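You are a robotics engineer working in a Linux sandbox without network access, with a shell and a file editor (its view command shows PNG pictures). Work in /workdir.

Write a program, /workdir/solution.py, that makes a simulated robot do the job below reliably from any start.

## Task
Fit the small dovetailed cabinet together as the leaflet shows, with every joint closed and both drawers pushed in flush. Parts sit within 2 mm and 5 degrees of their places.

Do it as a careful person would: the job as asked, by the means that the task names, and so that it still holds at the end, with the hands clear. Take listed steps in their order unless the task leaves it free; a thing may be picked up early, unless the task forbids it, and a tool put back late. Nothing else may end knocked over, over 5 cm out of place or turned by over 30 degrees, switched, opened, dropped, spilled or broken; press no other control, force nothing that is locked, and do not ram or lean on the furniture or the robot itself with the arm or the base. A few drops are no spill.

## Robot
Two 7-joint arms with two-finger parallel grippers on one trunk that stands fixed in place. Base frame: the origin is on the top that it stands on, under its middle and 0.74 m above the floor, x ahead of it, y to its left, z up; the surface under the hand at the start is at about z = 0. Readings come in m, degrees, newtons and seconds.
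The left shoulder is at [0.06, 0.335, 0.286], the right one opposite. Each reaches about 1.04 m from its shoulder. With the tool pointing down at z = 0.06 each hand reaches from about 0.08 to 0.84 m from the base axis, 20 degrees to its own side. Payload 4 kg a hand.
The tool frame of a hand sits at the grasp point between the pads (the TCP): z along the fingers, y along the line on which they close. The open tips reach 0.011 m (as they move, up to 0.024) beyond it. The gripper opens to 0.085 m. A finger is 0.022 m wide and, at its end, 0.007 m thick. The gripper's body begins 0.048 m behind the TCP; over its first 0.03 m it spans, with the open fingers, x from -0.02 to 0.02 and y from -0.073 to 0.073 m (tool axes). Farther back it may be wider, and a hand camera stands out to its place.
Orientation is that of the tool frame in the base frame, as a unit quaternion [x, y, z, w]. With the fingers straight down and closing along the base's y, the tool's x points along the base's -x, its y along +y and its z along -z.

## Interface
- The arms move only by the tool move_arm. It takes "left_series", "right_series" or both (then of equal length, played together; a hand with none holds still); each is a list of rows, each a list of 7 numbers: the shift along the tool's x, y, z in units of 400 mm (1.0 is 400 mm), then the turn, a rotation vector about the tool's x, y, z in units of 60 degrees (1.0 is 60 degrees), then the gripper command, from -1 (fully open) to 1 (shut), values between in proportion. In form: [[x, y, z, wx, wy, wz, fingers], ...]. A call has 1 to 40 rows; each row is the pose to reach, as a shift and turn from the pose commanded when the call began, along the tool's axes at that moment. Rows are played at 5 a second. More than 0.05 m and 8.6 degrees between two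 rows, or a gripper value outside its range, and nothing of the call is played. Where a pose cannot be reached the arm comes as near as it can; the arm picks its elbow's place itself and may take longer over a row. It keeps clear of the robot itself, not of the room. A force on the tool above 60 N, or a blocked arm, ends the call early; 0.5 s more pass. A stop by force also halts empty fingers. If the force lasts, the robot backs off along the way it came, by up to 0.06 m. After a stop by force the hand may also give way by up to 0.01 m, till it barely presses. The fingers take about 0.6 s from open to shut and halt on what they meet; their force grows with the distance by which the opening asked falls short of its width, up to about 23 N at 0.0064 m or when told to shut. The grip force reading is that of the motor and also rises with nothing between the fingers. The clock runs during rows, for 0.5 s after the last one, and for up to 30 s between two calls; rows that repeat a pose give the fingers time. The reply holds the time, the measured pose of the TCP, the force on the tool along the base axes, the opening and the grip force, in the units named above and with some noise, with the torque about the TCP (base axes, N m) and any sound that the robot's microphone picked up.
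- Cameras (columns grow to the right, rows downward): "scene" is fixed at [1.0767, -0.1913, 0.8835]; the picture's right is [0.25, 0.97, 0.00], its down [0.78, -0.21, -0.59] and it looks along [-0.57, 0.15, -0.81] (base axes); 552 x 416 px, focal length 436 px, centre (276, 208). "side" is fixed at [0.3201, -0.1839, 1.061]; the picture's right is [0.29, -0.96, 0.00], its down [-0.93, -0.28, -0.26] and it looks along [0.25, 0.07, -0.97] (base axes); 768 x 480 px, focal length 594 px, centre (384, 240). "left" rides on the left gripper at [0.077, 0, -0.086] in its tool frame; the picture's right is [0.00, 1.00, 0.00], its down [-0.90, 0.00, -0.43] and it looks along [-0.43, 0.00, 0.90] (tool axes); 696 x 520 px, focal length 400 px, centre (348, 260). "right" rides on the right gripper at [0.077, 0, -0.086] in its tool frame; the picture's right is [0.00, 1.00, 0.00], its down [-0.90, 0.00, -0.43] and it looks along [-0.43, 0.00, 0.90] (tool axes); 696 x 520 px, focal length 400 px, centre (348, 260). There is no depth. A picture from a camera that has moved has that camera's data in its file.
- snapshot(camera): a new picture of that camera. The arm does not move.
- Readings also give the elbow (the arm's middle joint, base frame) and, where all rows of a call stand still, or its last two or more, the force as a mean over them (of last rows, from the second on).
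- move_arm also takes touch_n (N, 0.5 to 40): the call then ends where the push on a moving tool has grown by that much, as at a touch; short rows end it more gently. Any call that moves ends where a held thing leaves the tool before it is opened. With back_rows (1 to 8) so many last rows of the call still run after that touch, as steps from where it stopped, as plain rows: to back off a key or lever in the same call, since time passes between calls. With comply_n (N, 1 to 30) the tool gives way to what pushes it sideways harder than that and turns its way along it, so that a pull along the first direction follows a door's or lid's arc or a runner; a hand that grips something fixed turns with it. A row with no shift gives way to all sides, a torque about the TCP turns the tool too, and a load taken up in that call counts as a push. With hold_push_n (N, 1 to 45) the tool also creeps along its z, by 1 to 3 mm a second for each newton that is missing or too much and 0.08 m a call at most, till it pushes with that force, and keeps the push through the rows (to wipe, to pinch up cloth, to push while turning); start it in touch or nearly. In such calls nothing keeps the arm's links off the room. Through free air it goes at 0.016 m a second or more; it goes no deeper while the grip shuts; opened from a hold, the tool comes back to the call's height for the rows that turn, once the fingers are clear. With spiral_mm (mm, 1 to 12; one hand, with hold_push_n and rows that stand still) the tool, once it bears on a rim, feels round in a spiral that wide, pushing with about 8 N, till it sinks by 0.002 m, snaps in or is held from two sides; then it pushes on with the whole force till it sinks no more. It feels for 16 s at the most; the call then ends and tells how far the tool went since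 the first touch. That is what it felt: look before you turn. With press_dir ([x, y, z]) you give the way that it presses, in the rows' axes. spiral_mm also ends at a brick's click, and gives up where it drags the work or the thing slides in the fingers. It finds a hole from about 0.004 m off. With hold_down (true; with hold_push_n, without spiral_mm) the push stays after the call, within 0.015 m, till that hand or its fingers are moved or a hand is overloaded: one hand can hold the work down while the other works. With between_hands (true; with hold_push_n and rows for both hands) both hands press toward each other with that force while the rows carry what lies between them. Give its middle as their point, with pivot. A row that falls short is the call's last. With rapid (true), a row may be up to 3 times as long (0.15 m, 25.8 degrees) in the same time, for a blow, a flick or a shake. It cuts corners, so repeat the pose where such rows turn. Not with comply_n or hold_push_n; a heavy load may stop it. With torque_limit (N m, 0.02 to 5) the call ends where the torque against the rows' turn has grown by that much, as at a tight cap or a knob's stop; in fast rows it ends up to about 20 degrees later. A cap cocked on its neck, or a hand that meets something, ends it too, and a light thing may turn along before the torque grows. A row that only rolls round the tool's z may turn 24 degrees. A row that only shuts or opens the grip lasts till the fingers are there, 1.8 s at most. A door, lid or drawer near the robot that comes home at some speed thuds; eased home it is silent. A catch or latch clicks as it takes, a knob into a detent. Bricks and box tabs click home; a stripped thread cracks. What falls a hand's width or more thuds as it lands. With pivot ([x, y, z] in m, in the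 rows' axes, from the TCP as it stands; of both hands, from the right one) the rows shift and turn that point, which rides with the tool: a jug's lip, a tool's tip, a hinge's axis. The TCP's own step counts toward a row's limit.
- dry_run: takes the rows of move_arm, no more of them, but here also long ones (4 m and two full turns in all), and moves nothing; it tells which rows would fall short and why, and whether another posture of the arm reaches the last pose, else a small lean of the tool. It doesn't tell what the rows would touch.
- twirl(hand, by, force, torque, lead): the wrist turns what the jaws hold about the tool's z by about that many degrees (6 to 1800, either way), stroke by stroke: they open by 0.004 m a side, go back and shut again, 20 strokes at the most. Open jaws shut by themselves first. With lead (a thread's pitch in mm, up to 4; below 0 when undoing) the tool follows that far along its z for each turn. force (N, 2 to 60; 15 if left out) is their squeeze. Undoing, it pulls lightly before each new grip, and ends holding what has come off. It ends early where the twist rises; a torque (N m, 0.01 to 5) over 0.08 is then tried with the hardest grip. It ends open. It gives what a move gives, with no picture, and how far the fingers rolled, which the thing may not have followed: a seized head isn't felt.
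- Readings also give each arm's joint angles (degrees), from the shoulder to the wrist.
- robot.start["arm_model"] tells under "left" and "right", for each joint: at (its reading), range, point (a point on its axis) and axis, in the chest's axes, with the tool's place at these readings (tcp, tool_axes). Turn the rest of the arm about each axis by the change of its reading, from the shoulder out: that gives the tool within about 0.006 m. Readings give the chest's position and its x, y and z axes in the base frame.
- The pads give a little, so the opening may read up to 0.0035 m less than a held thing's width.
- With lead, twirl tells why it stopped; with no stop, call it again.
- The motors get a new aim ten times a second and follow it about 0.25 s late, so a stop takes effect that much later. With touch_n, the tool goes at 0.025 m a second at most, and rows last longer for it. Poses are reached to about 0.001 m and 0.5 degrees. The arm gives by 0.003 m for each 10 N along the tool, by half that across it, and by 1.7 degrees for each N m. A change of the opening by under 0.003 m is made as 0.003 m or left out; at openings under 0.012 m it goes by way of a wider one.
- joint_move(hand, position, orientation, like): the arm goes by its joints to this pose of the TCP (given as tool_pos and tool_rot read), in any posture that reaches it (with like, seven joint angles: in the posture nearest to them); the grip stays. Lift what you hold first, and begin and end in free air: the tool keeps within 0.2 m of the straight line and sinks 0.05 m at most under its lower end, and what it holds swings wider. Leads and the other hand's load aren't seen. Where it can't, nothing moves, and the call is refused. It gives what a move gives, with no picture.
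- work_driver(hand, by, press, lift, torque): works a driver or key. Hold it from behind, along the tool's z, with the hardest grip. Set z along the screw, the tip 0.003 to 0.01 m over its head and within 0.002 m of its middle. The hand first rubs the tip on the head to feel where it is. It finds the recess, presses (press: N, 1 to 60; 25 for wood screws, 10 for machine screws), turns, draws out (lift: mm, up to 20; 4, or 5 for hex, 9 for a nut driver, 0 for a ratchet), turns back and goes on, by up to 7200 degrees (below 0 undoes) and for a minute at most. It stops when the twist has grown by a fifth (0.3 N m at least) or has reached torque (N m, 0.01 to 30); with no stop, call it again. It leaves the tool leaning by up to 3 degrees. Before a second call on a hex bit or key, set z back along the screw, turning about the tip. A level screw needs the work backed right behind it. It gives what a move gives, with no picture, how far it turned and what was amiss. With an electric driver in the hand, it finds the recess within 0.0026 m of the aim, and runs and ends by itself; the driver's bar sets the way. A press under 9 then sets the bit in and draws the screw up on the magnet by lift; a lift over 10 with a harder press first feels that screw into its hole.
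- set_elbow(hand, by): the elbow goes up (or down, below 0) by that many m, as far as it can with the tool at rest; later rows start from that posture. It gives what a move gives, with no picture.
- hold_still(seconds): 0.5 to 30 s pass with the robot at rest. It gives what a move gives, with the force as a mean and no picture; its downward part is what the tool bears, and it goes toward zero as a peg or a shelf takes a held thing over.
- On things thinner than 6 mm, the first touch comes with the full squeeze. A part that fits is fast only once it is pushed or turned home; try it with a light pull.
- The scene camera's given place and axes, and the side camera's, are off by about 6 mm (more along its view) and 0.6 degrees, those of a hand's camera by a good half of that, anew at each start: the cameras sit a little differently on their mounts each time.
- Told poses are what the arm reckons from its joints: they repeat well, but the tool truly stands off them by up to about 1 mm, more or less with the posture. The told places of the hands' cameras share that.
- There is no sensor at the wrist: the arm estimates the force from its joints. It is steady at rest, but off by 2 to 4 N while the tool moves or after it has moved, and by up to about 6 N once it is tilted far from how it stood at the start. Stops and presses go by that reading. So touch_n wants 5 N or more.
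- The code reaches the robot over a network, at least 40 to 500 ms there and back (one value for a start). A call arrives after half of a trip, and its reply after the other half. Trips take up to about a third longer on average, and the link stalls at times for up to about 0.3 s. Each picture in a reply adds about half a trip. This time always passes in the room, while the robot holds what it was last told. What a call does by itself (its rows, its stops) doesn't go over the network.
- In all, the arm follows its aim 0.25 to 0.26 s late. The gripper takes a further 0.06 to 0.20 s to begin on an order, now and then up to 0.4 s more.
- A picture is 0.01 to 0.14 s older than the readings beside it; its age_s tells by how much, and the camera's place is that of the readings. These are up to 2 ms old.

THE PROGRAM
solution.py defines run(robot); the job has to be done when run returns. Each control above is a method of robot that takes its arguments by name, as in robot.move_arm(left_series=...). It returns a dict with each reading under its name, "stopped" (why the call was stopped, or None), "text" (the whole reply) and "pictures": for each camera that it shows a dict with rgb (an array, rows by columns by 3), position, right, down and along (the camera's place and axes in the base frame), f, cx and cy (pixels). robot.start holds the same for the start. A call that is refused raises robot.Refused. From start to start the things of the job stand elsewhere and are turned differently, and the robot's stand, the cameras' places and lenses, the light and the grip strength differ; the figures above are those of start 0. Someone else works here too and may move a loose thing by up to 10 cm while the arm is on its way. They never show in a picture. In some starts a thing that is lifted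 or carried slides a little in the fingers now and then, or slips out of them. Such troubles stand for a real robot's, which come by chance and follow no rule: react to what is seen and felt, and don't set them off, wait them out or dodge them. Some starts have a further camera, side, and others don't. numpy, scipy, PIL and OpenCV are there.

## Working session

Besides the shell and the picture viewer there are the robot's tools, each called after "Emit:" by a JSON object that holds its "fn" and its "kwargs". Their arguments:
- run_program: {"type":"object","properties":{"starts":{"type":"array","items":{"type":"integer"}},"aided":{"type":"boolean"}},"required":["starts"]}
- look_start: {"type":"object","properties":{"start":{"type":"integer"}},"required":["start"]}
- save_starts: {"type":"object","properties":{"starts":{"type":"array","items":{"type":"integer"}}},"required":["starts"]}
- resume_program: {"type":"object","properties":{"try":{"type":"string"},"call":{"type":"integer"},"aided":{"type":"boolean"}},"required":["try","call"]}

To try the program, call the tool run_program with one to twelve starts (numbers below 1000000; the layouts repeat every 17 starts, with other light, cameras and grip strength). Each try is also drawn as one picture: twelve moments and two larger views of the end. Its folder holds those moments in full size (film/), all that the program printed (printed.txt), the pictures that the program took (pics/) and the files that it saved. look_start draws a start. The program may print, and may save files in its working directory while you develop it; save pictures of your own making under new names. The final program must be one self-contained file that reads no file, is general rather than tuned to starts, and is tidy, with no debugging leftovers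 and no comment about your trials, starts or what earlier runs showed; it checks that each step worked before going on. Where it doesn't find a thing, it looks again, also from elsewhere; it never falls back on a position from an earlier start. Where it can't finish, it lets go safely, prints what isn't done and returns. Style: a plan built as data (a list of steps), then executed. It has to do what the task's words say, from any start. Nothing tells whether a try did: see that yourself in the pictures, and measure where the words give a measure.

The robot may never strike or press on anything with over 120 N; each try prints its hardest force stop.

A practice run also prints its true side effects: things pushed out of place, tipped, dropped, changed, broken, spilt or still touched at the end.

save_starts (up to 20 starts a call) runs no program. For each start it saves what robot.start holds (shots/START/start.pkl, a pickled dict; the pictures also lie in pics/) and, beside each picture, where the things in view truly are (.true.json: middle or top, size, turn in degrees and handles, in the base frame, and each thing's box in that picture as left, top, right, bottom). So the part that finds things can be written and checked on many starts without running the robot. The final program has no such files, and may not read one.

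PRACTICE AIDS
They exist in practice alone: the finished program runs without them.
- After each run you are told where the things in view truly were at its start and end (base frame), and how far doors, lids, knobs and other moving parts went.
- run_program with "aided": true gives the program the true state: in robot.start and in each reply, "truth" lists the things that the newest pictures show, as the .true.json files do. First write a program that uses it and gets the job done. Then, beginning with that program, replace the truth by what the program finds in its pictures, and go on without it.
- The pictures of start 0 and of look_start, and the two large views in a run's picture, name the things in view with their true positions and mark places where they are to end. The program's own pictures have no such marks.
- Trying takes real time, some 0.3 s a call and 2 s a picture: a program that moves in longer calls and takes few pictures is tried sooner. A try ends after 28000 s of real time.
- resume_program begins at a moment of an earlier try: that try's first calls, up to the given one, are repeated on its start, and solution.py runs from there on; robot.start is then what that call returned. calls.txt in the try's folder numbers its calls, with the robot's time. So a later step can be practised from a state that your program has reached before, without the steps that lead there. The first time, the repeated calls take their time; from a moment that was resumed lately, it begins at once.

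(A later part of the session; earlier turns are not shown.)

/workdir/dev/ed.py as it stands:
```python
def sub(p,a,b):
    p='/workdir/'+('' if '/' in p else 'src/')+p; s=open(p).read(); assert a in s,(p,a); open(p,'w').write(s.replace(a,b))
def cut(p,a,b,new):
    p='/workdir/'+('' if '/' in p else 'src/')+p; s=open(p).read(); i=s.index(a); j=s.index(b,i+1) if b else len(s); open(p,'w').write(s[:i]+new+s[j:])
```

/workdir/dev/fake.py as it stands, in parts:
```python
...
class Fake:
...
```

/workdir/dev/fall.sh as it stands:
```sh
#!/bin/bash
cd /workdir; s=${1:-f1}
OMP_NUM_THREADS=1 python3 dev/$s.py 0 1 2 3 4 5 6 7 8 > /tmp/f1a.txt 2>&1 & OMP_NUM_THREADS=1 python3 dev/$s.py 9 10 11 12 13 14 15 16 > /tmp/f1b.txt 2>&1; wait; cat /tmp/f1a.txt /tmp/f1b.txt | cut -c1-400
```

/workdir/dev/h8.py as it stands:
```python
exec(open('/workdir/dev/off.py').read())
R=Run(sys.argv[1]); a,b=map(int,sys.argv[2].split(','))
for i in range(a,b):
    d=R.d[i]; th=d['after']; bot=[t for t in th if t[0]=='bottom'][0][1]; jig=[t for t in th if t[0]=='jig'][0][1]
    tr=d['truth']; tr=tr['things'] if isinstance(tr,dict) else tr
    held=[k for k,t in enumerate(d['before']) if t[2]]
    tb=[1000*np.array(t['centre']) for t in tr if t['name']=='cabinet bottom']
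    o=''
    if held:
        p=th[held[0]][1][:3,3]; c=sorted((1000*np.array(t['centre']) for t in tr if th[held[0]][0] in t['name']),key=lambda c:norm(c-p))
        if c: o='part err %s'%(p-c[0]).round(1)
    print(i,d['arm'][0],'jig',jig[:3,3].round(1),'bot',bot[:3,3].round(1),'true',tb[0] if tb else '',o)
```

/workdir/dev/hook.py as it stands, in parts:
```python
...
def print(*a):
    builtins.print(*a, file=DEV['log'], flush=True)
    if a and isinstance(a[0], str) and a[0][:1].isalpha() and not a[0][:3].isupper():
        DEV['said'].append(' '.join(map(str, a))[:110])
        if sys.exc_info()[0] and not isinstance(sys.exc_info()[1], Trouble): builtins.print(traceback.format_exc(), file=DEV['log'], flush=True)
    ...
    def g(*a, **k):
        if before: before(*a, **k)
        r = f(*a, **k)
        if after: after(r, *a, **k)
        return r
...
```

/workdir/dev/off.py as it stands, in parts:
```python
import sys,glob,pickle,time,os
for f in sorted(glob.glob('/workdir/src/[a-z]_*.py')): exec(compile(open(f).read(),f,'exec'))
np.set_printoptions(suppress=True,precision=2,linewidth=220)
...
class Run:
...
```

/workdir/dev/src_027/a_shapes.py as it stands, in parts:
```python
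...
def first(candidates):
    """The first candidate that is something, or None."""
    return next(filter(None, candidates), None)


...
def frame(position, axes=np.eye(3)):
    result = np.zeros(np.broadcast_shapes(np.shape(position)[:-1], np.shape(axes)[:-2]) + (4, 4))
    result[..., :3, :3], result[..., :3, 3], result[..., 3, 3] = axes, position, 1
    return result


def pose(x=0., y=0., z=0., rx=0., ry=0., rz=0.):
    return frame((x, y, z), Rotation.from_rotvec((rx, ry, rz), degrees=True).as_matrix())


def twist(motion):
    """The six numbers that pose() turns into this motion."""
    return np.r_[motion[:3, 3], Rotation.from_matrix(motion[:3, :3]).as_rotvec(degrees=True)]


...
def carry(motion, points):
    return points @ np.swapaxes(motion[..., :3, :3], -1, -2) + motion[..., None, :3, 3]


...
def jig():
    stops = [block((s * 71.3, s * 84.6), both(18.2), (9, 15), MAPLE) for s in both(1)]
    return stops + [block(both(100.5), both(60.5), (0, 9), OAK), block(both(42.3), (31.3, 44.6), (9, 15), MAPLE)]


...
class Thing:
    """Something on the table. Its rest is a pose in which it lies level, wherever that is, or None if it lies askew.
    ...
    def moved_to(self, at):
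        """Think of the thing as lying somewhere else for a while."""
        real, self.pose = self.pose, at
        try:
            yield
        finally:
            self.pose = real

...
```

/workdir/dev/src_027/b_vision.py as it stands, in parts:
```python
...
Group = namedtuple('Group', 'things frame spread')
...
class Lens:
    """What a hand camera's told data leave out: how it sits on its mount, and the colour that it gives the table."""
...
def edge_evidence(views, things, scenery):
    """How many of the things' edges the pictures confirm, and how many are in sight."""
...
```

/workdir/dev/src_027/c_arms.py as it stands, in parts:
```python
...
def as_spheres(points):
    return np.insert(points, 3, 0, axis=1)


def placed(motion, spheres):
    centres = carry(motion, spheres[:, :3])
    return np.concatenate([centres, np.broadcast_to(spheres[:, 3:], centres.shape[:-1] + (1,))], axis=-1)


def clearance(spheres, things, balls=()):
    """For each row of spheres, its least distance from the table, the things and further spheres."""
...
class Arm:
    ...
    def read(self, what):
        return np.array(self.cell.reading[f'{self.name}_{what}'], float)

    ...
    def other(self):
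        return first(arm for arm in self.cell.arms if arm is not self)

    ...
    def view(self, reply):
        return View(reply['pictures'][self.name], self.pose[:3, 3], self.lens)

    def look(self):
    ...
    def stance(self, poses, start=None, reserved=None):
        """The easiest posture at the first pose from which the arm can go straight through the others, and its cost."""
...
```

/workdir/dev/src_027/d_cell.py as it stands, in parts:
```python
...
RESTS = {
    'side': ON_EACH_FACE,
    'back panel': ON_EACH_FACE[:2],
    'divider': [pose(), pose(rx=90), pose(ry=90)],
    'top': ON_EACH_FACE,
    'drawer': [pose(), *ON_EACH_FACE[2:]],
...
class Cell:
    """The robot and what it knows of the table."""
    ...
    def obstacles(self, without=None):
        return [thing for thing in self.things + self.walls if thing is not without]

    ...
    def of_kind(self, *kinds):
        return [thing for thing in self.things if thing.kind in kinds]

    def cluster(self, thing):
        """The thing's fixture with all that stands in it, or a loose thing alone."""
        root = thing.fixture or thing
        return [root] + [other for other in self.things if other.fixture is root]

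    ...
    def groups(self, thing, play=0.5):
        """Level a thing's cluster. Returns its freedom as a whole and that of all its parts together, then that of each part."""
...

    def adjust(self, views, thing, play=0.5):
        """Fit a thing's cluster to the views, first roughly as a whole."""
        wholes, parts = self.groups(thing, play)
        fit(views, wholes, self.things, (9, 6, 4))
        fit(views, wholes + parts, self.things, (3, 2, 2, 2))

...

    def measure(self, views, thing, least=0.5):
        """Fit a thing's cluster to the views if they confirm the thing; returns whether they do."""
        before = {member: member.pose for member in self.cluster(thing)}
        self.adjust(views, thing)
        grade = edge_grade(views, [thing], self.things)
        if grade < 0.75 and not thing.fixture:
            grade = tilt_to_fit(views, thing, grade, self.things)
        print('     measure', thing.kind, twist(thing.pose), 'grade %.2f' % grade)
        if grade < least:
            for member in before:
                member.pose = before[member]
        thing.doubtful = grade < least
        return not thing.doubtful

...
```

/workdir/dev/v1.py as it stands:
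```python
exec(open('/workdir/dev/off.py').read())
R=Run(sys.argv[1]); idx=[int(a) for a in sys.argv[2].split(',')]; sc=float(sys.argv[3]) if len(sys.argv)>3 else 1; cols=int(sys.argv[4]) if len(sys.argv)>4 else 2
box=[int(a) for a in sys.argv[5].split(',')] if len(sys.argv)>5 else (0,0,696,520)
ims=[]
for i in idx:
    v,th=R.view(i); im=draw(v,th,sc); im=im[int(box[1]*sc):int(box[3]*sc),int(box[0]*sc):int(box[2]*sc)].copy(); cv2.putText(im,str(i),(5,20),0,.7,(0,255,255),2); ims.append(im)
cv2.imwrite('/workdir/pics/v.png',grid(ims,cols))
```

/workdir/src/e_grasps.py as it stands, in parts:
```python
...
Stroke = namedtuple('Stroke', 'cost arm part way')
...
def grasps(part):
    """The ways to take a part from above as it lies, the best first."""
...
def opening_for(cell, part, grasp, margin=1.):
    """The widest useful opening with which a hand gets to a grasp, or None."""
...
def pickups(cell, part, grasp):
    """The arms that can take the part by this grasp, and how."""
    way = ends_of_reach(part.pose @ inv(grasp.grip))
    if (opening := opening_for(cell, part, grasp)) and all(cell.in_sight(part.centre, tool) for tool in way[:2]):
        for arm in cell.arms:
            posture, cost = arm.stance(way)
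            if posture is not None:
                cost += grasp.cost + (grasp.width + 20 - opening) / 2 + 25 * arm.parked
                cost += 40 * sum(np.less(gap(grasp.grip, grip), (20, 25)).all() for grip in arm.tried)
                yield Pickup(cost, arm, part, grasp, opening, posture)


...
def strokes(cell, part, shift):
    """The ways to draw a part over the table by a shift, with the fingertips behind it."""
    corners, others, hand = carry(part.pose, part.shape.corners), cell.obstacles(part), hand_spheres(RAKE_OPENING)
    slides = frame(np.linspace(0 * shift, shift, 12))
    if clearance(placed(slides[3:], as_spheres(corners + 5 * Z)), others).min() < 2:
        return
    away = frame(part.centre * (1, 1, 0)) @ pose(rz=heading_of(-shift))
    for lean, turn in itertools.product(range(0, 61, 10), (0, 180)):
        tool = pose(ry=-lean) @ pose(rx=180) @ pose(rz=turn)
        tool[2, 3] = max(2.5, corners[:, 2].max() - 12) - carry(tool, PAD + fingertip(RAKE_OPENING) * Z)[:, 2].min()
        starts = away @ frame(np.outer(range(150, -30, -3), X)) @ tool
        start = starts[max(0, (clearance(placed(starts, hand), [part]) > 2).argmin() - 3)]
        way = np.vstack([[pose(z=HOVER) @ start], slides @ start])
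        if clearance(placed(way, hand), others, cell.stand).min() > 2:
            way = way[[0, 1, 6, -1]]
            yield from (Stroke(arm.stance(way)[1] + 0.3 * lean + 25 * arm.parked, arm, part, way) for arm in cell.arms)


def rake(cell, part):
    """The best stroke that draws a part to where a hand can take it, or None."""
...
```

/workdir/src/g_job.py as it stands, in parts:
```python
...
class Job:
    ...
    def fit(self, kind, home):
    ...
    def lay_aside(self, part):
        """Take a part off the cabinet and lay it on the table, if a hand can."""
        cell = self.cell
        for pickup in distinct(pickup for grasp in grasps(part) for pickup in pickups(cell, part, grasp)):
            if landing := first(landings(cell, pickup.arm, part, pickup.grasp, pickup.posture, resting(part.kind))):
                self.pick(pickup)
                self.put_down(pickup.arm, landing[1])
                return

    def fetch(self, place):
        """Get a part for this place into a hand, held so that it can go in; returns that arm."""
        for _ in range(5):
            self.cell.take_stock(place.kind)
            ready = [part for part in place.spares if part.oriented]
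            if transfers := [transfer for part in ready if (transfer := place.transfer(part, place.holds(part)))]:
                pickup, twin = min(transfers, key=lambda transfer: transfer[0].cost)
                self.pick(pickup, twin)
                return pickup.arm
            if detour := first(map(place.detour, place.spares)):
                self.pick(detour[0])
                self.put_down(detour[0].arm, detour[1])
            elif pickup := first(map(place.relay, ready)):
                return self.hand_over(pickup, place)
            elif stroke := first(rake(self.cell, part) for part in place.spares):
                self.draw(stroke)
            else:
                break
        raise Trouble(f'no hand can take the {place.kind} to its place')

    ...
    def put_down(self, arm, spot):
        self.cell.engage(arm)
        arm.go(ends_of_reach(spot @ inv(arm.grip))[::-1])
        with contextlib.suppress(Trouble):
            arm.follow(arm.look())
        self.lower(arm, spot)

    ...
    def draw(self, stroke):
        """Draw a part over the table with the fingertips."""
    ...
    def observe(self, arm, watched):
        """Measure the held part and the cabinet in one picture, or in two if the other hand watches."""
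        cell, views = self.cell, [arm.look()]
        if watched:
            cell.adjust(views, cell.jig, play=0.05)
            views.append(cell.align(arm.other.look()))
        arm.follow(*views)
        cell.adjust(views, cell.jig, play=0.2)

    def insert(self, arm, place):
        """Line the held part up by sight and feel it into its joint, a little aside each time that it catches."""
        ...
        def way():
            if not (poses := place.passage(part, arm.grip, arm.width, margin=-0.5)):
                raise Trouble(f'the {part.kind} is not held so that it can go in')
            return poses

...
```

View /workdir/pics/v.png

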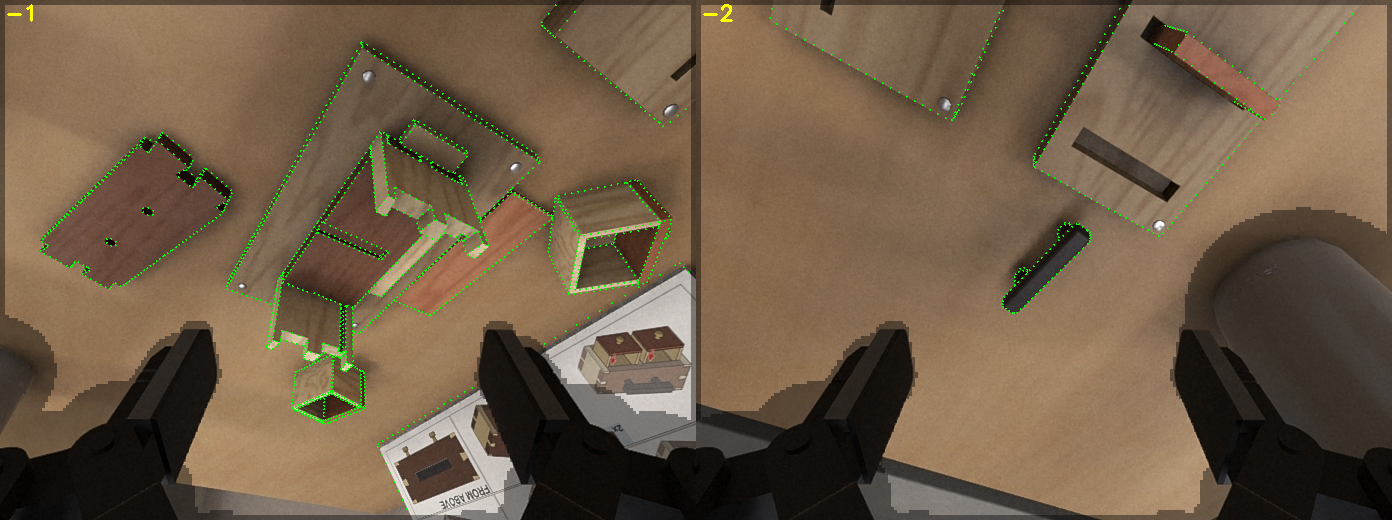

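```bash
cd /workdir && cat dev/f1.py | head -70; cat dev/fake.py | head -40
```

```text
exec(open('/workdir/dev/fake.py').read())
G=globals(); P=print
def sim(n,groups=None,verbose=False):
    robot=stub(n,groups); t0=time.time(); out=[]
    def measure(c,v,t,least=0): t.doubtful=False; return True
    Cell.measure=measure; Lens.learn=lambda l,v:None; Arm.follow=lambda a,*v:None; Cell.align=lambda c,v:v
    def mc(view,at,mouth,scenery):
        if unit(view.pose[:3,3]-at[:3,3])@at[:3,2]<.45: return None
        for t in scenery:
            for m in MOUTHS.get(t.kind,()):
                if max(gap(t.pose@m.frame,at))<1: return .4
        return 0.
    G['mouth_contrast']=mc
    def seize(j,p,twin):
        out.append('%s:%s%d%s'%(p.part.kind[:4],p.arm.name[0],p.cost,'')); f=p.arm.fingers
        p.arm.fingers=lambda o:(robot.width.__setitem__(p.arm.name,p.grasp.width*(o==0)),f(o))
        try: _seize(j,p,twin)
        finally: del p.arm.fingers
    Job.seize=seize
    Job.put_down=lambda j,a,s:(out.append('PUT'),_put(j,a,s))
    Job.hand_over=lambda j,*a:(out.append('HAND'),_hand(j,*a))[1]
    Job.draw=lambda j,s:(out.append('RAKE:%s%d %s'%(s.arm.name[0],s.cost,s.way[-1][:3,3].round())),_draw(j,s))
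    Job.witness=lambda j,a,p:(r:=_wit(j,a,p),out.append('W' if r else 'NOWIT'))[0]
    def pr(*a):
        if a[0][:3] in ('Tro','Not'): out.append(a[0])
        if sys.exc_info()[0] and not isinstance(sys.exc_info()[1],Trouble): out.append(traceback.format_exc()[-500:])
    G['print']=pr
    try: run(robot)
    except Exception: out.append(traceback.format_exc()[-600:])
    del G['print']; print(n,' '.join(out),robot.calls,'%.0fs'%(time.time()-t0),robot.notes,flush=True)
_wit=Job.witness
_seize,_draw,_put,_hand=Job.seize,Job.draw,Job.put_down,Job.hand_over
if __name__=='__main__':
    for n in map(int,sys.argv[1:]): sim(n)
"""Offline stand-in for the robot: kinematics only, perception stubbed."""
exec(open('/workdir/dev/off.py').read())
import json, traceback
def layout(s):
    seen = {}
    for k in [x for x in map(int, os.listdir('/workdir/shots')) if x % 17 == s % 17]:
        for f in glob.glob(f'/workdir/shots/{k}/pics/*.true.json'):
            for t in json.load(open(f))['things']: seen[(t['name'], tuple(np.round(t['centre'], 2)))] = t
    by = {}
    for (n, _), t in seen.items():
        if all(norm(np.array(t['centre']) - o['centre']) > .01 for o in by.get(n, [])): by.setdefault(n, []).append(t)
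    P = lambda t: pose(*1000 * np.array(t['centre']), rz=t['yaw'])
    b = P(by['cabinet bottom'][0]); J = b @ pose(z=-b[2, 3]); groups = []
    def fixture(name, at): return [Thing(k, at @ o, o) for k, o in FIXTURES[name].things] if 0 else None
    groups.append([Thing('jig', J), Thing('bottom', J @ pose(z=14))])
    W, L = J @ pose(-230, -80), J @ pose(-230, 72)
    groups.append([Thing('wide rack', W), Thing('side', W @ pose(55, 0, 35.8)), Thing('side', W @ pose(-55, 0, 35.8, ry=180)), Thing('divider', W @ pose(z=28.7))])
    groups.append([Thing('long rack', L), Thing('back panel', L @ pose(z=27.7))])
    l = P(by['leaflet'][0]); groups.append([Thing('leaflet', l @ pose(z=-l[2, 3]))])
    for name, kind, z in (('cabinet top', 'top', 5), ('small drawer', 'drawer', 19.5), ('cabinet handle', 'handle', 14.5)):
        for t in by.get(name, []):
            p = P(t); rest = pose(z=z)
            if t['tilt'] > 45: rest = pose(z=8.6) @ pose(rx=103)
            p[2, 3] = 0; groups.append([Thing(kind, p @ rest, rest)])
    return groups
class Refused(Exception): pass
class Fake:
    Refused = Refused
    def __init__(s, n):
        s.start = pickle.load(open(f'/workdir/shots/{n}/start.pkl', 'rb')); s.r = dict(s.start); s.r['stopped'] = None
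        s.L = {h: Linkage(s.start['arm_model'][h], s.start['chest position']) for h in ('left', 'right')}
        s.calls = 0; s.width = {}; s.notes = []; s.clock = 0
    def set(s, h, q, T):
        s.r = dict(s.r); s.r[h + '_joint angles'] = q; s.r[h + '_tool_pos'] = T[:3, 3] / 1000; s.r[h + '_tool_rot'] = Rotation.from_matrix(T[:3, :3]).as_quat(); s.calls += 1
    def T(s, h): return frame(1000 * np.array(s.r[h + '_tool_pos']), Rotation.from_quat(s.r[h + '_tool_rot']).as_matrix())
    def joint_move(s, hand, position, like, orientation):
        q0, q1 = np.array(s.r[hand + '_joint angles']), np.array(like); p = s.L[hand].forward(np.linspace(q0, q1, 30))[1][:, :3, 3]
        d = unit(p[-1] - p[0]); off = norm(p - p[0] - np.outer(((p - p[0]) @ d).clip(0, norm(p[-1] - p[0])), d), axis=1).max(); sink = min(p[0, 2], p[-1, 2]) - p[:, 2].min()
        if off > 190 or sink > 45: s.notes.append('joint_move off %.0f sink %.0f' % (off, sink))
        s.set(hand, q1, frame(1000 * np.array(position), Rotation.from_quat(orientation).as_matrix())); return s.r
```

```bash
cd /workdir && sed -n 40,80p dev/fake.py; cat > dev/y1.py <<'E'
exec(open('/workdir/dev/fake.py').read())
R=Run('027_start505006'); v,th=R.view(-1)
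n=505006%17
robot=Fake(n); Lens.learn=lambda l,v:None
cell=Cell(robot); cell.things=th; cell.jig=th[0]; cell.floor=35.
cell.walls=[Thing('wall',cell.jig.pose@pose(y=420))]
for t in th: print(t.kind, twist(inv(cell.jig.pose)@t.pose))
part=cell.of_kind('back panel')[0]
for length in (30,45,60,90,120,180):
  for h in range(0,360,15):
    shift=length*pose(rz=h)[:3,0]
    s=[s for s in strokes(cell,part,shift)]
    if s:
        with part.moved_to(frame(shift) @ part.pose):
            onward = first(pickup for grasp in grasps(part)[:40] for pickup in pickups(cell, part, grasp))
        print(length,h,len(s),min(x.cost for x in s),onward and onward.cost)
E
python3 dev/y1.py
```

```text
        s.set(hand, q1, frame(1000 * np.array(position), Rotation.from_quat(orientation).as_matrix())); return s.r
    def move_arm(s, **a):
        for h in ('left', 'right'):
            if h + '_series' not in a: continue
            T0, q = s.T(h), np.array(s.r[h + '_joint angles']); rows = np.array(a[h + '_series'])
            for row in rows[[len(rows) // 2, -1]]:
                T = T0 @ pose(*row[:6] * np.repeat((400, 60), 3)); P, room = s.L[h].inverse(T); k = (abs(P - q).max(1) + 1000 * (room < 1)).argmin()
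                if room[k] < 1 or abs(P[k] - q).max() > 60: s.notes.append('line jump %.0f room %.0f at %s' % (abs(P[k] - q).max(), room[k], T[:3, 3].round()))
                q = P[k]
            s.set(h, q, T); w = (1 - row[6]) / 2 * 85
            s.r[h + '_width'] = max(w, s.width.get(h, 0)) / 1000
            if w > 0: s.width[h] = 0
        return s.r
class Dummy:
    def __init__(s, arm): s.hand = arm.pose; s.pose = arm.pose @ CAMERA
def stub(n, groups=None):
    robot = Fake(n); groups = groups or layout(n); G = globals()
    def survey(c):
        c.walls = [Thing('wall', groups[0][0].pose @ pose(y=420))]
        for g in groups: c.add(g)
        c.jig, c.bottom = groups[0]; c.floor = 35.; groups[0][1].home = pose()
        c.engage(c.arms[0])
    Cell.find_jig = survey; Cell.find_leaflet = Cell.find_parts = lambda c: None
    Arm.look = lambda a: Dummy(a); G['fit'] = lambda *a, **k: None; G['edge_grade'] = lambda *a, **k: 0.9
    G['edge_evidence'] = lambda *a, **k: (9, 10); G['colour_grade'] = lambda *a, **k: (0.9, 0.9)
    return robot
jig [-0.  0.  0. -0.  0. -0.]
bottom [ 0.3   0.26 14.09  0.01 -0.02 -0.1 ]
leaflet [119.14 326.41   0.48   0.28  -0.26   0.  ]
wide rack [-229.26  -79.74   -0.09    0.06   -0.03    0.02]
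side [65.79  0.2  39.01  0.01 -0.02 -0.08]
side [-64.92   0.17  38.96   0.19 179.98   0.01]
divider [-229.28  -79.74   28.61    0.06   -0.03   -0.08]
long rack [-229.36   72.29    0.08    0.03   -0.1    -0.06]
back panel [-10.32  85.92   0.78  90.05  -1.15  -1.01]
top [  71.88 -136.25    4.54    0.09   -0.09  -22.21]
drawer [ -87.78  136.63   19.74    0.15    0.07 -134.84]
drawer [189.2   83.21  19.95  -0.13  -0.15 161.46]
handle [-360.87  -74.21   13.52   -0.05   -0.1   171.37]
```

```bash
cd /workdir && python3 - <<'E'
import sys; sys.path.insert(0,'dev')
from ed import *
sub('e_grasps.py','''    for lean, turn in itertools.product(range(0, 61, 10), (0, 180)):
        tool = pose(ry=-lean) @ pose(rx=180) @ pose(rz=turn)
''','''    for lean, turn, aside in itertools.product(range(0, 61, 10), (0, 180), (0, 8, -8)):
        tool = pose(y=aside, ry=-lean) @ pose(rx=180) @ pose(rz=turn)
''')
sub('e_grasps.py','''            yield from (Stroke(arm.stance(way)[1] + 0.3 * lean + 25 * arm.parked, arm, part, way) for arm in cell.arms)''',
'''            for arm in cell.arms:
                yield Stroke(arm.stance(way)[1] + 0.3 * lean + abs(aside) + 25 * arm.parked, arm, part, way)''')
E
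time python3 dev/y1.py | tail -n +14
```

```text
real	0m3.220s
user	0m3.373s
sys	0m0.037s
```

```bash
cd /workdir && cat >> dev/y1.py <<'E'
print('---')
for h in range(0,360,15):
    shift=60*pose(rz=h)[:3,0]
    corners, others = carry(part.pose, part.shape.corners), cell.obstacles(part)
    slides = frame(np.linspace(0 * shift, shift, 12))
    print(h, round(h-twist(cell.jig.pose)[5])%360, [ (t.kind, round(c,1)) for t in others if (c:=clearance(placed(slides[3:], as_spheres(corners + 5 * Z)), [t]).min())<3.5])
E
python3 dev/y1.py | tail -n +14 | cut -c1-150 | head -8
```

```text
---
0 90 [('drawer', np.float64(-1.2))]
15 105 [('drawer', np.float64(-1.8))]
30 120 [('drawer', np.float64(-1.6))]
45 135 [('drawer', np.float64(-0.5))]
60 150 [('drawer', np.float64(-1.5))]
75 165 [('drawer', np.float64(-0.6))]
90 180 [('drawer', np.float64(-1.2))]
```

```bash
cd /workdir && python3 - <<'E'
import sys; sys.path.insert(0,'dev')
from ed import *
sub('g_job.py','''        """Take a part off the cabinet and lay it on the table, if a hand can."""''','''        """Lay a part where it is in nobody's way; returns whether a hand could."""''')
sub('g_job.py','''                self.put_down(pickup.arm, landing[1])
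                return
''','''                self.put_down(pickup.arm, landing[1])
                return True
        return False
''')
sub('g_job.py','''                self.draw(stroke)
            else:
                break
''','''                self.draw(stroke)
            elif not any(self.lay_aside(other) for part in place.spares for other in self.cell.loose_parts_near(part)):
                break
''')
sub('d_cell.py','''    def cluster(self, thing):''','''    def loose_parts_near(self, part):
        distances = {other: norm(other.centre - part.centre) for other in self.of_kind(*RESTS)
                     if other is not part and other.home is None and not other.fixture}
        return sorted((other for other in distances if distances[other] < 130), key=distances.get)

    def cluster(self, thing):''')
E
cat > dev/y2.py <<'E'
exec(open('/workdir/dev/fake.py').read())
R=Run('027_start505006'); v,th=R.view(-1)
n=505006%17
robot=Fake(n); Lens.learn=lambda l,v:None
cell=Cell(robot); cell.things=th; cell.jig=th[0]; cell.floor=35.
cell.walls=[Thing('wall',cell.jig.pose@pose(y=420))]
part=cell.of_kind('back panel')[0]
near=cell.loose_parts_near(part); print([(t.kind,t.centre) for t in near])
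cell.things.remove([t for t in near if t.kind=='drawer'][0])
t0=time.time(); s=rake(cell,part); print(s and (s.cost,s.arm.name,s.way[:,:3,3]), time.time()-t0)
E
python3 dev/y2.py; python3 dev/h8.py 027_start500016 100,135 | cut -c1-130
```

```text
[('drawer', array([431.31, 109.12,  20.65])), ('side', array([294.88,  86.12,  39.97])), ('side', array([295.03, -44.6 ,  39.84]))]
None 3.988229274749756
100 l jig [580.4  -4.7   0.8] bot [581.3  -5.3  14.8] true [581.  -6.  14.] 
101 l jig [580.4  -4.7   0.8] bot [581.3  -5.3  14.8] true [581.  -6.  14.] 
102 l jig [580.4  -4.7   0.8] bot [581.3  -5.3  14.8] true [581.  -6.  14.] 
103 l jig [580.3  -4.5   0.3] bot [581.3  -4.5  14.3] true [581.  -6.  14.] part err [1.  1.2 1.3]
104 l jig [580.7  -4.5   0.5] bot [581.2  -4.9  14.6] true [581.  -6.  14.] part err [0.6 1.6 1.2]
105 l jig [580.7  -4.5   0.4] bot [581.5  -5.7  14.4] true [581.  -6.  14.] part err [0.9 0.7 0.4]
106 l jig [580.6  -4.6   0.3] bot [581.8  -7.5  14.3] true [581.  -6.  14.] part err [0.5 1.  0.4]
107 l jig [580.6  -4.5   0.1] bot [581.8  -6.3  14.1] true [580.  -5.  14.] part err [0.5 0.8 0.3]
108 l jig [580.8  -4.7   0.6] bot [581.5  -4.9  14.6] true [580.  -5.  14.] part err [1.1 1.1 0.6]
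109 l jig [580.5  -4.6   0.5] bot [581.7  -5.6  14.6] true [580.  -5.  14.] part err [0.4 1.4 0.6]
110 l jig [580.5  -4.6   0.6] bot [581.9  -6.4  14.6] true [580.  -5.  14.] part err [0.7 0.9 0.7]
111 l jig [580.6  -4.3   0.3] bot [581.7  -5.7  14.3] true [580.  -4.  14.] part err [0.5 1.  0.4]
112 l jig [580.7  -4.3   0.6] bot [581.1  -3.1  14.7] true [580.  -4.  14.] part err [1.  1.2 0.5]
113 r jig [580.7  -4.3   0.6] bot [581.1  -3.1  14.7] true [580.  -4.  14.] 
114 l jig [580.8  -4.4   0.4] bot [582.   -3.2  14.5] true [580.  -4.  14.] part err [0.9 1.2 0.5]
115 r jig [581.1  -4.5   0.5] bot [581.8  -3.4  14.6] true [580.  -4.  14.] 
116 l jig [580.7  -4.4   0.5] bot [581.6  -5.5  14.6] true [580.  -4.  14.] part err [0.5 1.  0.8]
117 r jig [580.8  -4.3   0.6] bot [581.4  -5.6  14.6] true [580.  -4.  14.] 
118 l jig [580.6  -4.5  -0.1] bot [581.8  -7.1  14. ] true [580.  -4.  14.] part err [0.8 1.3 0.6]
119 r jig [580.8  -4.4   0. ] bot [581.5  -7.3  14.1] true [580.  -4.  14.] 
120 l jig [580.5  -4.6   0.2] bot [581.4  -6.5  14.3] true [580.  -4.  14.] part err [0.7 1.4 1.1]
121 r jig [580.5  -4.6   0.4] bot [581.2  -6.6  14.4] true [580.  -4.  14.] 
122 l jig [580.7  -4.3   0.1] bot [580.9  -7.8  14.1] true [580.  -4.  14.] part err [1.2 1.1 0.9]
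123 r jig [580.7  -4.3   0. ] bot [581.1  -7.6  14.1] true [580.  -4.  14.] 
124 l jig [580.4  -4.6   0.3] bot [581.2  -8.9  14.4] true [580.  -4.  14.] part err [0.1 1.4 1.1]
125 r jig [580.5  -4.6   0.4] bot [581.1  -8.9  14.4] true [580.  -4.  14.] 
126 l jig [580.5  -4.6   0.3] bot [581.8 -10.1  14.4] true [580.  -4.  14.] part err [0.3 1.  0.8]
127 r jig [580.5  -4.6  -0.1] bot [581.5 -10.7  13.9] true [580.  -4.  14.] 
128 l jig [580.2  -4.6  -0.4] bot [582.  -10.4  13.7] true [580.  -4.  14.] part err [0.3 1.1 0.7]
129 r jig [580.2  -4.5  -0.1] bot [581.4  -9.9  13.9] true [580.  -4.  14.] 
130 l jig [580.1  -3.9   0.2] bot [580.8  -8.2  14.2] true [580.  -4.  14.] part err [0.3 0.5 1.3]
131 r jig [580.2  -3.8   0.2] bot [580.7  -8.3  14.2] true [580.  -4.  14.] 
132 l jig [580.7  -4.7   0.6] bot [581.5  -9.2  14.6] true [580.  -4.  14.] part err [0.4 0.4 0.8]
133 r jig [580.8  -4.7   0.5] bot [581.4  -9.1  14.6] true [580.  -4.  14.] 
134 l jig [580.8  -4.6   0.5] bot [582.1  -9.7  14.6] true [580.  -4.  14.] part err [0.4 1.4 0.5]
```

```bash
cd /workdir && cat > dev/y3.py <<'E'
exec(open('/workdir/dev/off.py').read())
for name in sys.argv[1:]:
    R=Run(name); out=[]
    for i,d in enumerate(R.d):
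        held=[k for k,t in enumerate(d['before']) if t[2]]
        if not held: continue
        v,th=R.view(i); jig=th[0]
        if norm(th[held[0]].centre-jig.centre)>150: continue
        parts=[t for t,a in zip(th,d['after']) if a[2] is not None and t is not th[held[0]]]
        out.append('%s%s %.0f/%.0f j%.0f'%(th[held[0]].kind[:2],d['arm'][0],*edge_evidence([v],parts,th),edge_evidence([v],[jig],th)[0]))
    print(name,' | '.join(out[:70]))
E
python3 dev/y3.py 027_start500016 025_start134 025_start138 025_start140
```

```text
027_start500016 sir 17/20 j8 | sir 13/16 j5 | sir 11/15 j5 | sir 10/13 j5 | sir 17/20 j7 | sir 12/16 j5 | sir 11/14 j5 | sir 10/13 j5 | bar 34/38 j12 | bar 35/40 j11 | bar 35/41 j11 | bar 35/42 j11 | bar 41/48 j10 | dir 69/76 j5 | dir 60/69 j5 | dir 61/69 j6 | tol 25/30 j7 | tol 23/27 j8 | tol 27/31 j7 | tol 28/33 j7 | hal 60/69 j4 | hal 62/70 j4 | hal 63/73 j4 | hal 62/71 j4 | drl 3/5 j3 | drl 3/4 j4 | drl 4/6 j4 | drl 4/6 j4 | drl 4/7 j4 | drl 2/4 j5 | drl 4/5 j4 | drl 4/6 j4 | drl 4/6 j4 | drl 10/15 j5 | drl 2/4 j4 | drl 4/5 j4 | drl 3/6 j4 | drl 4/6 j4 | drl 3/5 j4 | drl 4/6 j4 | drl 4/6 j4 | drl 2/5 j4 | drl 2/4 j4 | drl 2/4 j4 | drl 4/5 j4 | drl 3/5 j4 | drl 3/6 j5 | drl 2/7 j4 | drl 2/5 j4 | drl 4/7 j4 | drl 3/7 j4 | drl 3/6 j5 | drl 3/10 j5 | drl 5/16 j5 | drl 3/8 j4 | drl 2/6 j4 | drl 2/6 j4 | drl 3/9 j3 | drl 4/7 j4 | drl 3/8 j4 | drl 2/7 j5 | drl 3/6 j4 | drl 2/6 j5 | drl 5/8 j4 | drl 5/8 j4 | drl 3/7 j4 | drl 3/6 j4 | drl 3/8 j4 | drl 10/16 j6 | drl 3/6 j4
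025_start134 sir 17/20 j6 | sir 13/16 j5 | sir 12/14 j5 | sir 10/13 j5 | sir 20/28 j12 | sir 13/22 j12 | sir 14/17 j12 | sir 11/14 j11 | bar 35/39 j11 | bar 35/39 j11 | bar 35/40 j10 | bar 35/41 j10 | bar 42/51 j10 | dir 67/73 j5 | dir 59/64 j5 | dir 59/64 j5 | tor 24/27 j6 | tor 24/28 j6 | tor 24/28 j6 | tor 35/39 j7 | har 49/59 j8 | har 51/61 j8 | har 52/61 j8 | har 51/60 j8 | drr 16/18 j7 | drr 12/18 j4 | drr 13/19 j6 | drr 12/19 j6 | drr 13/20 j6 | drr 26/35 j5 | drr 17/20 j5 | drr 14/20 j4 | drr 13/21 j5 | drr 14/20 j4 | drr 14/20 j5 | drr 26/36 j5
025_start138 sir 18/22 j7 | sir 14/17 j5 | sir 12/16 j4 | sir 10/13 j4 | sir 22/26 j13 | sir 19/27 j13 | sir 18/25 j12 | sir 15/21 j12 | bar 34/39 j10 | bar 36/41 j10 | bar 37/42 j10 | bar 38/44 j10 | bar 37/46 j9 | dir 71/79 j3 | dir 56/63 j4 | dir 58/66 j3 | tor 22/27 j4 | tor 23/28 j4 | tor 27/32 j4 | tor 39/43 j5 | har 50/64 j7 | har 48/62 j7 | har 51/65 j8 | har 50/63 j8 | drr 15/19 j6 | drr 26/34 j6 | drr 27/35 j5 | drr 25/33 j5 | drr 24/33 j5 | drr 30/37 j4 | drl 17/19 j6 | drl 20/25 j6 | drl 18/23 j7 | drl 18/23 j6 | drl 19/24 j6 | drl 32/44 j5
025_start140 sir 17/20 j7 | sir 13/16 j5 | sir 12/15 j5 | sir 11/13 j5 | sir 22/26 j14 | sir 21/27 j13 | sir 20/26 j12 | sir 15/20 j12 | bar 36/39 j12 | bar 35/40 j10 | bar 36/41 j10 | bar 36/41 j10 | bar 34/40 j10 | bar 35/42 j10 | bar 42/50 j9 | dir 69/77 j4 | dir 59/66 j4 | dir 59/66 j3 | tor 28/33 j5 | tor 27/33 j6 | tor 27/32 j6 | tor 36/41 j7 | har 23/27 j7 | har 29/33 j7 | har 29/35 j6 | har 30/35 j6 | drr 17/20 j6 | drr 17/22 j5 | drr 17/23 j6 | drr 16/22 j6 | drr 16/22 j6 | drr 26/34 j5 | drr 22/29 j8 | drr 32/40 j7 | drr 30/37 j7 | drr 32/38 j7 | drr 32/38 j6 | drr 33/42 j6
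```

```bash
cd /workdir && python3 - <<'E'
import sys; sys.path.insert(0,'dev')
from ed import *
cut('d_cell.py','''    def adjust(self, views, thing, play=0.5):''','''    def measure(self''','''    def shows_cabinet(self, views):
        return edge_evidence(views, self.cluster(self.jig)[1:], self.things)[1] > 11

    def adjust(self, views, thing, play=0.5):
        """Fit a thing's cluster to the views, first roughly as a whole. A cabinet that hardly shows goes with the jig."""
        wholes, parts = self.groups(thing, play)
        if thing is self.jig and not self.shows_cabinet(views):
            wholes, parts = wholes[:1], []
        fit(views, wholes, self.things, (9, 6, 4))
        fit(views, wholes + parts, self.things, (3, 2, 2, 2))

    def align(self, view, other):
        """Correct the place of a view so that it has the jig, and the cabinet if that shows, where another view has them."""
        members = self.cluster(self.jig) if self.shows_cabinet([other]) else [self.jig]
        seen, others = [copy.copy(thing) for thing in members], [thing for thing in self.things if thing not in members]
        fit([view], [Group(seen, self.bottom.pose, (2, 2, 2, .2, .2, .3))], others, (7, 5, 3, 2, 2))
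        view.told = self.jig.pose @ inv(seen[0].pose) @ view.told
        return view

''')
sub('g_job.py',"cell.align(arm.other.look())","cell.align(arm.other.look(), views[0])")
sub('dev/f1.py',"Cell.align=lambda c,v:v","Cell.align=lambda c,v,o:v")
E
sed -i "s/^cell.things.remove.*/cell.things.remove([t for t in near if t.kind=='drawer'][0]); [setattr(t,'home',pose()) for t in cell.of_kind('side')]/" dev/y2.py
cat >> dev/y2.py <<'E'
for length in (60,120,180):
  for h in range(0,360,15):
    shift=length*pose(rz=h)[:3,0]
    s=[s for s in strokes(cell,part,shift)]
    if s:
        with part.moved_to(frame(shift) @ part.pose):
            onward = first(pickup for grasp in grasps(part)[:40] for pickup in pickups(cell, part, grasp))
        print(length,h,len(s),min(x.cost for x in s),onward and onward.cost)
print(part.pose, len(grasps(part)), [round(g.cost) for g in grasps(part)[:40]])
E
python3 dev/y2.py; grep -n "moved_to" -A8 src/a_shapes.py
```

```text
[('drawer', array([431.31, 109.12,  20.65])), ('side', array([294.88,  86.12,  39.97])), ('side', array([295.03, -44.6 ,  39.84]))]
None 4.288657188415527
60 90 28 17.8666741793076 None
60 270 18 24.007580425470785 None
[[ -0.02  -0.    -1.   380.65]
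 [ -1.     0.     0.02  31.64]
 [  0.     1.    -0.     1.64]
 [  0.     0.     0.     1.  ]] 1342 [32, 32, 34, 34, 34, 34, 34, 34, 34, 34, 34, 34, 34, 34, 35, 35, 35, 35, 35, 35, 35, 35, 35, 35, 35, 35, 35, 35, 35, 35, 35, 35, 35, 35, 35, 35, 35, 35, 35, 35]
333:    def moved_to(self, at):
334-        """Think of the thing as lying somewhere else for a while."""
335-        real, self.pose = self.pose, at
336-        try:
337-            yield
338-        finally:
339-            self.pose = real
340-
341-    def hides(self, points, eye):
```

```bash
cd /workdir && python3 - <<'E'
import sys; sys.path.insert(0,'dev')
from ed import *
sub('e_grasps.py','''                    onward = first(pickup for grasp in grasps(part)[:40] for pickup in pickups(cell, part, grasp))''',
'''                    choices = grasps(part)
                    onward = first(pickup for grasp in choices[:40] + choices[40::25] for pickup in pickups(cell, part, grasp))''')
E
python3 dev/y2.py | head -4; time dev/fall.sh
```

```text
[('drawer', array([431.31, 109.12,  20.65])), ('side', array([294.88,  86.12,  39.97])), ('side', array([295.03, -44.6 ,  39.84]))]
None 4.616191148757935
60 90 28 17.8666741793076 None
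60 270 18 24.007580425470785 None
0 side:r29 side:r38 back:r21 W divi:r32 W top:l55 hand:l58 draw:r83 draw:r88 202 22s []
1 side:r47 side:r76 back:r40 W divi:r33 W top:l71 hand:l49 draw:l57 draw:l105 210 25s []
2 side:r41 side:r41 back:r25 W divi:r27 W top:r54 hand:r55 draw:r65 draw:l86 204 14s []
3 side:r41 side:r33 back:r25 W divi:r27 W top:l78 hand:r74 draw:r61 draw:r59 204 13s []
4 side:r34 side:r35 back:r26 W divi:r27 W top:r42 hand:r88 W draw:l56 draw:l67 204 14s []
5 side:r35 side:r78 W back:r28 W divi:r31 W top:l57 hand:l63 draw:l78 draw:l75 216 17s []
6 side:r34 side:r43 back:r30 W divi:r31 W top:l47 hand:l54 draw:l67 draw:r79 205 11s []
7 side:r38 side:r53 back:r35 W divi:l41 W top:r42 hand:r53 draw:r47 draw:r79 199 10s []
8 side:r31 side:r39 back:r22 W divi:r32 W RAKE:r84 [ 782. -107.   23.] top:r45 hand:r47 draw:r53 draw:r81 208 53s []
9 side:r31 side:r41 back:r34 W divi:r28 W top:r54 hand:r44 draw:r58 draw:r65 198 10s []
10 side:r41 side:r41 back:r25 W divi:r27 W top:r65 hand:r61 draw:r58 draw:l87 203 14s []
11 side:r34 side:r43 back:r30 W divi:r31 W top:r43 hand:r42 draw:r83 draw:r25 PUT draw:r51 219 41s []
12 side:r31 side:r39 back:r22 W divi:r32 W top:r38 hand:r41 draw:r89 draw:r130 211 42s []
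13 side:r31 side:r44 back:r35 W divi:r35 W top:l57 hand:l59 draw:l61 draw:l92 197 13s []
14 side:r48 side:r47 back:r30 W divi:r30 W top:l81 hand:l43 draw:l69 draw:l79 205 9s []
15 side:r45 side:r48 back:r30 W divi:r30 W top:r46 hand:r47 draw:r60 draw:r67 204 9s []
16 side:r31 side:r41 back:r34 W divi:r28 W top:r50 hand:r77 PUT hand:r98 draw:l93 draw:l67 221 30s []
real	2m59.558s
user	5m43.297s
sys	0m0.320s
```

```bash
cd /workdir && mkdir -p /tmp/old && sed "s#/workdir/src/#/workdir/dev/src_027/#" dev/off.py > /tmp/old/off.py && sed "s#/workdir/dev/off.py#/tmp/old/off.py#" dev/fake.py > /tmp/old/fake.py && sed "s#/workdir/dev/fake.py#/tmp/old/fake.py#; s/lambda c,v,o:v/lambda c,v:v/" dev/f1.py > /tmp/old/f1.py && (OMP_NUM_THREADS=1 python3 /tmp/old/f1.py 4 5 8 & OMP_NUM_THREADS=1 python3 /tmp/old/f1.py 16 11 12; wait); grep -l "PICK handle" runs/02[35]*/log.txt | while read f; do n=$(echo $f | sed 's/.*start//; s/\/.*//'); echo "$((n%17)) $(grep 'PICK handle' $f | cut -c13-75 | tr '\n' '|')"; done | sort -n
```

```text
4 side:r34 side:r35 back:r26 W divi:r27 W top:r42 hand:r88 W draw:l56 draw:l67 204 13s []
16 side:r31 side:r41 back:r34 W divi:r28 W top:r50 hand:r77 PUT hand:r98 draw:l93 draw:l67 221 30s []
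5 side:r35 side:r78 W back:r28 W divi:r31 W top:l57 hand:l63 draw:l78 draw:l75 216 17s []
11 side:r34 side:r43 back:r30 W divi:r31 W top:r43 hand:r42 draw:r83 draw:r25 PUT draw:r51 219 39s []
8 side:r31 side:r39 back:r22 W divi:r32 W RAKE:r84 [ 782. -107.   23.] top:r45 hand:r47 draw:r53 draw:r81 208 52s []
12 side:r31 side:r39 back:r22 W divi:r32 W top:r38 hand:r43 draw:r89 draw:r130 211 40s []
1 left cost 50 w 72 open 85 lean 10 grip [ 2.  0. 17.] at [223.  |
2 right cost 52 w 72 open 85 lean 0 grip [ 0. -0. 16.] at [277. 3|
3 right cost 46 w 72 open 85 lean 0 grip [ 0. -0. 22.] at [151. 1|
4 right cost 89 w 12 open 32 lean 10 grip [-2. -0. 26.] at [221. |
5 left cost 64 w 72 open 85 lean 10 grip [-2. -0. 17.] at [137. -|
6 left cost 54 w 72 open 85 lean 0 grip [-0.  0. 16.] at [178.  1|
7 right cost 54 w 72 open 85 lean 10 grip [-2. -0. 17.] at [632. |
8 left cost 53 w 72 open 85 lean 0 grip [-0. -0. 22.] at [445. -9|left cost 53 w 72 open 85 lean 0 grip [ 0.  0. 22.] at [451. -9|
9 right cost 43 w 72 open 85 lean 0 grip [ 0. -0. 16.] at [471. 1|
10 left cost 42 w 72 open 85 lean 0 grip [-0. -0. 16.] at [163. -9|
11 left cost 42 w 72 open 85 lean 0 grip [-0.  0. 16.] at [427. 11|
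13 left cost 59 w 72 open 85 lean 20 grip [ 4.  0. 18.] at [268. 3|
14 left cost 42 w 72 open 85 lean 0 grip [ 0. -0. 16.] at [ 87. -9|
14 left cost 43 w 72 open 85 lean 0 grip [ 0. -0. 16.] at [ 87. -9|
15 right cost 46 w 72 open 85 lean 0 grip [ 0.  0. 16.] at [394. 1|
15 right cost 47 w 72 open 85 lean 0 grip [-0.  0. 16.] at [393. 1|
```

```bash
cd /workdir && python3 - <<'E'
import sys; sys.path.insert(0,'dev')
from ed import *
sub('e_grasps.py','''                    choices = grasps(part)
                    onward = first(pickup for grasp in choices[:40] + choices[40::25] for pickup in pickups(cell, part, grasp))''',
'''                    choices = itertools.islice((grasp for grasp in grasps(part) if opening_for(cell, part, grasp)), 30)
                    onward = first(pickup for grasp in choices for pickup in pickups(cell, part, grasp))''')
E
python3 dev/y2.py | head -6;  OMP_NUM_THREADS=1 python3 dev/f1.py 8; grep -n "RAKE" -B3 -A14 runs/027_start505010/log.txt | cut -c1-150 | head -50
```

```text
[('drawer', array([431.31, 109.12,  20.65])), ('side', array([294.88,  86.12,  39.97])), ('side', array([295.03, -44.6 ,  39.84]))]
(np.float64(17.8666741793076), 'right', array([[380.65, -43.36,  93.11],
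       [380.65, -43.36,  28.11],
       [380.65, -16.09,  28.11],
       [380.65,  16.64,  28.11]])) 5.620677947998047
60 90 28 17.8666741793076 None
8 side:r31 side:r39 back:r22 W divi:r32 W RAKE:r68 [801. -66.  23.] top:r62 hand:r46 draw:r53 draw:r81 208 51s []
369-  #233 r look 63 
370-     measure top [936.15 -65.62   5.28   0.05   0.01  80.73] grade 0.92
371-ORIENT top {1: np.float32(1.2942871), 2: np.float32(0.042027872)}
372:RAKE right [993.31 -32.62  23.31] [ 811.44 -137.62   23.31]
373-  #234 r move_  [825.4 -47.3 107.3] F [ 2.3 -2.2  1.2] w 25.6 t 515   CPU 40
374-  #235 r joint  [1031.7 -108.2  203.9] q [  20.   77.   11.   28. -118.  -16.    7.] dq 2 w 25.6 t 519   
375-  #236 r joint  [993.3 -32.7  88.7] q [ 19.  84.  35.  24. -87.  28.  61.] dq 5 w 25.6 t 522   
376-  #237 r look 64 
377-     measure top [936.19 -65.63   5.     0.     0.   -99.46] grade 0.31
378-Trouble: the top is not where it was seen.
379-===== recover 
380-  #238 r move_  [993.3 -32.9  88.5] F [ 1.2 -0.3  0.9] w 85.1 t 525   
381-  #239 r joint  [671.6  21.9 144.6] q [ 31.  58.  -1.  42.   6.  72. 146.] dq 1 w 85.1 t 531   
382-  #240 r move_  [671.7  22.  144.5] F [2.2 0.7 2.2] w 85.1 t 533   
383-  #241 r look 65 
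384-     measure drawer [716.67  22.29  20.08   0.01  -0.06  77.47] grade 0.78
385-  #242 r move_  [671.7  22.  144.5] F [2.1 0.6 2.2] w 85.1 t 535   
386-  #243 r joint  [532.8  87.6 151.9] q [ 40.  54.  -0.  50.  -2.  79. 140.] dq 1 w 85.1 t 537   
--
409-     hunt 0.72 [ 4.69  2.2  -1.83]
410-SEATED back panel [-0.22 -0.79  0.44  0.12 -0.07 -0.  ] [2.5 4.2]
411-===== fit ('top',)
412:RAKE right [985.28 -52.24  23.31] [ 782.44 -106.59   23.31]
413-  #258 r move_  [520.2 -49.6 153.8] F [ 0.2 -0.2  2.1] w 25.3 t 592   CPU 44
414-  #259 r joint  [691.6 245.7 366.7] q [  5.  62. -63.  68.  -7.   3. 141.] dq 1 w 25.3 t 595   
415-  #260 r joint  [985.2 -52.6  87.5] q [  3.  93. -83.  35. -54. -32. 132.] dq 6 w 25.3 t 599   
416-  #261 r look 70 
417-     measure top [935.76 -65.41   5.    -0.    -0.   -97.72] grade 0.50
418-Trouble: the top is not where it was seen.
419-===== recover 
420-  #262 r move_  [985.2 -52.4  87.9] F [2.3 0.  1.2] w 85.1 t 602   
421-  #263 r joint  [768.8 266.  301.5] q [ 17.  68. -43.  41. -22.  24. 138.] dq 3 w 85.1 t 607   
422-  #264 r joint  [671.3  22.4 145.3] q [ 31.  58.  -2.  42.   6.  72. 146.] dq 2 w 85.1 t 610   
423-  #265 r move_  [671.4  22.7 145. ] F [1.1 0.5 2.5] w 85.1 t 612   
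424-  #266 r look 71 
425-     measure drawer [716.33  22.2   20.12   0.02  -0.04  77.43] grade 0.79
426-  #267 r move_  [671.4  22.7 145.1] F [1.2 0.6 2.5] w 85.1 t 614   
--
450-     hunt 0.75 [ 3.65  2.45 -1.5 ]
451-SEATED back panel [-0.08 -1.14  0.83  0.16  0.12  0.1 ] [2.6 4.2]
452-===== fit ('top',)
453:RAKE right [985.25 -52.59  23.31] [ 782.4  -106.94   23.31]
454-  #283 r move_  [520.3 -50.  155.2] F [ 0.2 -0.9 -0.2] w 25.3 t 671   CPU 44
455-  #284 r joint  [693.1 243.3 366.9] q [  5.  62. -63.  68.  -1.   3. 136.] dq 5 w 25.3 t 674   
456-  #285 r joint  [985.4 -52.6  87.7] q [  3.  93. -83.  35. -54. -32. 133.] dq 6 w 25.3 t 678   
457-  #286 r look 76 
458-     measure top [935.99 -65.79   5.    -0.    -0.   -97.68] grade 0.57
459-  #287 r move_ {'touch_n': 9} [985.4 -52.1  23.4] F [ 1.  -1.4  1.6] w 25.3 t 683   
460-  #288 r move_ {'touch_n': 12} [ 782.7 -106.6   24.9] F [3.6 0.3 4.5] w 25.3 t 693   
461-  #289 r move_  [ 782.2 -107.    87.9] F [ 0.6 -1.   1.2] w 25.6 t 696   
```

```bash
cd /workdir && python3 dev/v1.py 027_start505010 63,64,70,76 1 2; grep -l RAKE runs/02[0-7]*/log.txt | while read f; do echo $f $(grep -A8 RAKE $f | grep "measure top" | sed 's/.*grade//' | tr '\n' ' '); done
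```

```text
runs/020_start118/log.txt
runs/023_start127/log.txt 0.52
runs/026_start503004/log.txt 0.75
runs/027_start500012/log.txt 0.77
runs/027_start505010/log.txt 0.31 0.50 0.57
```

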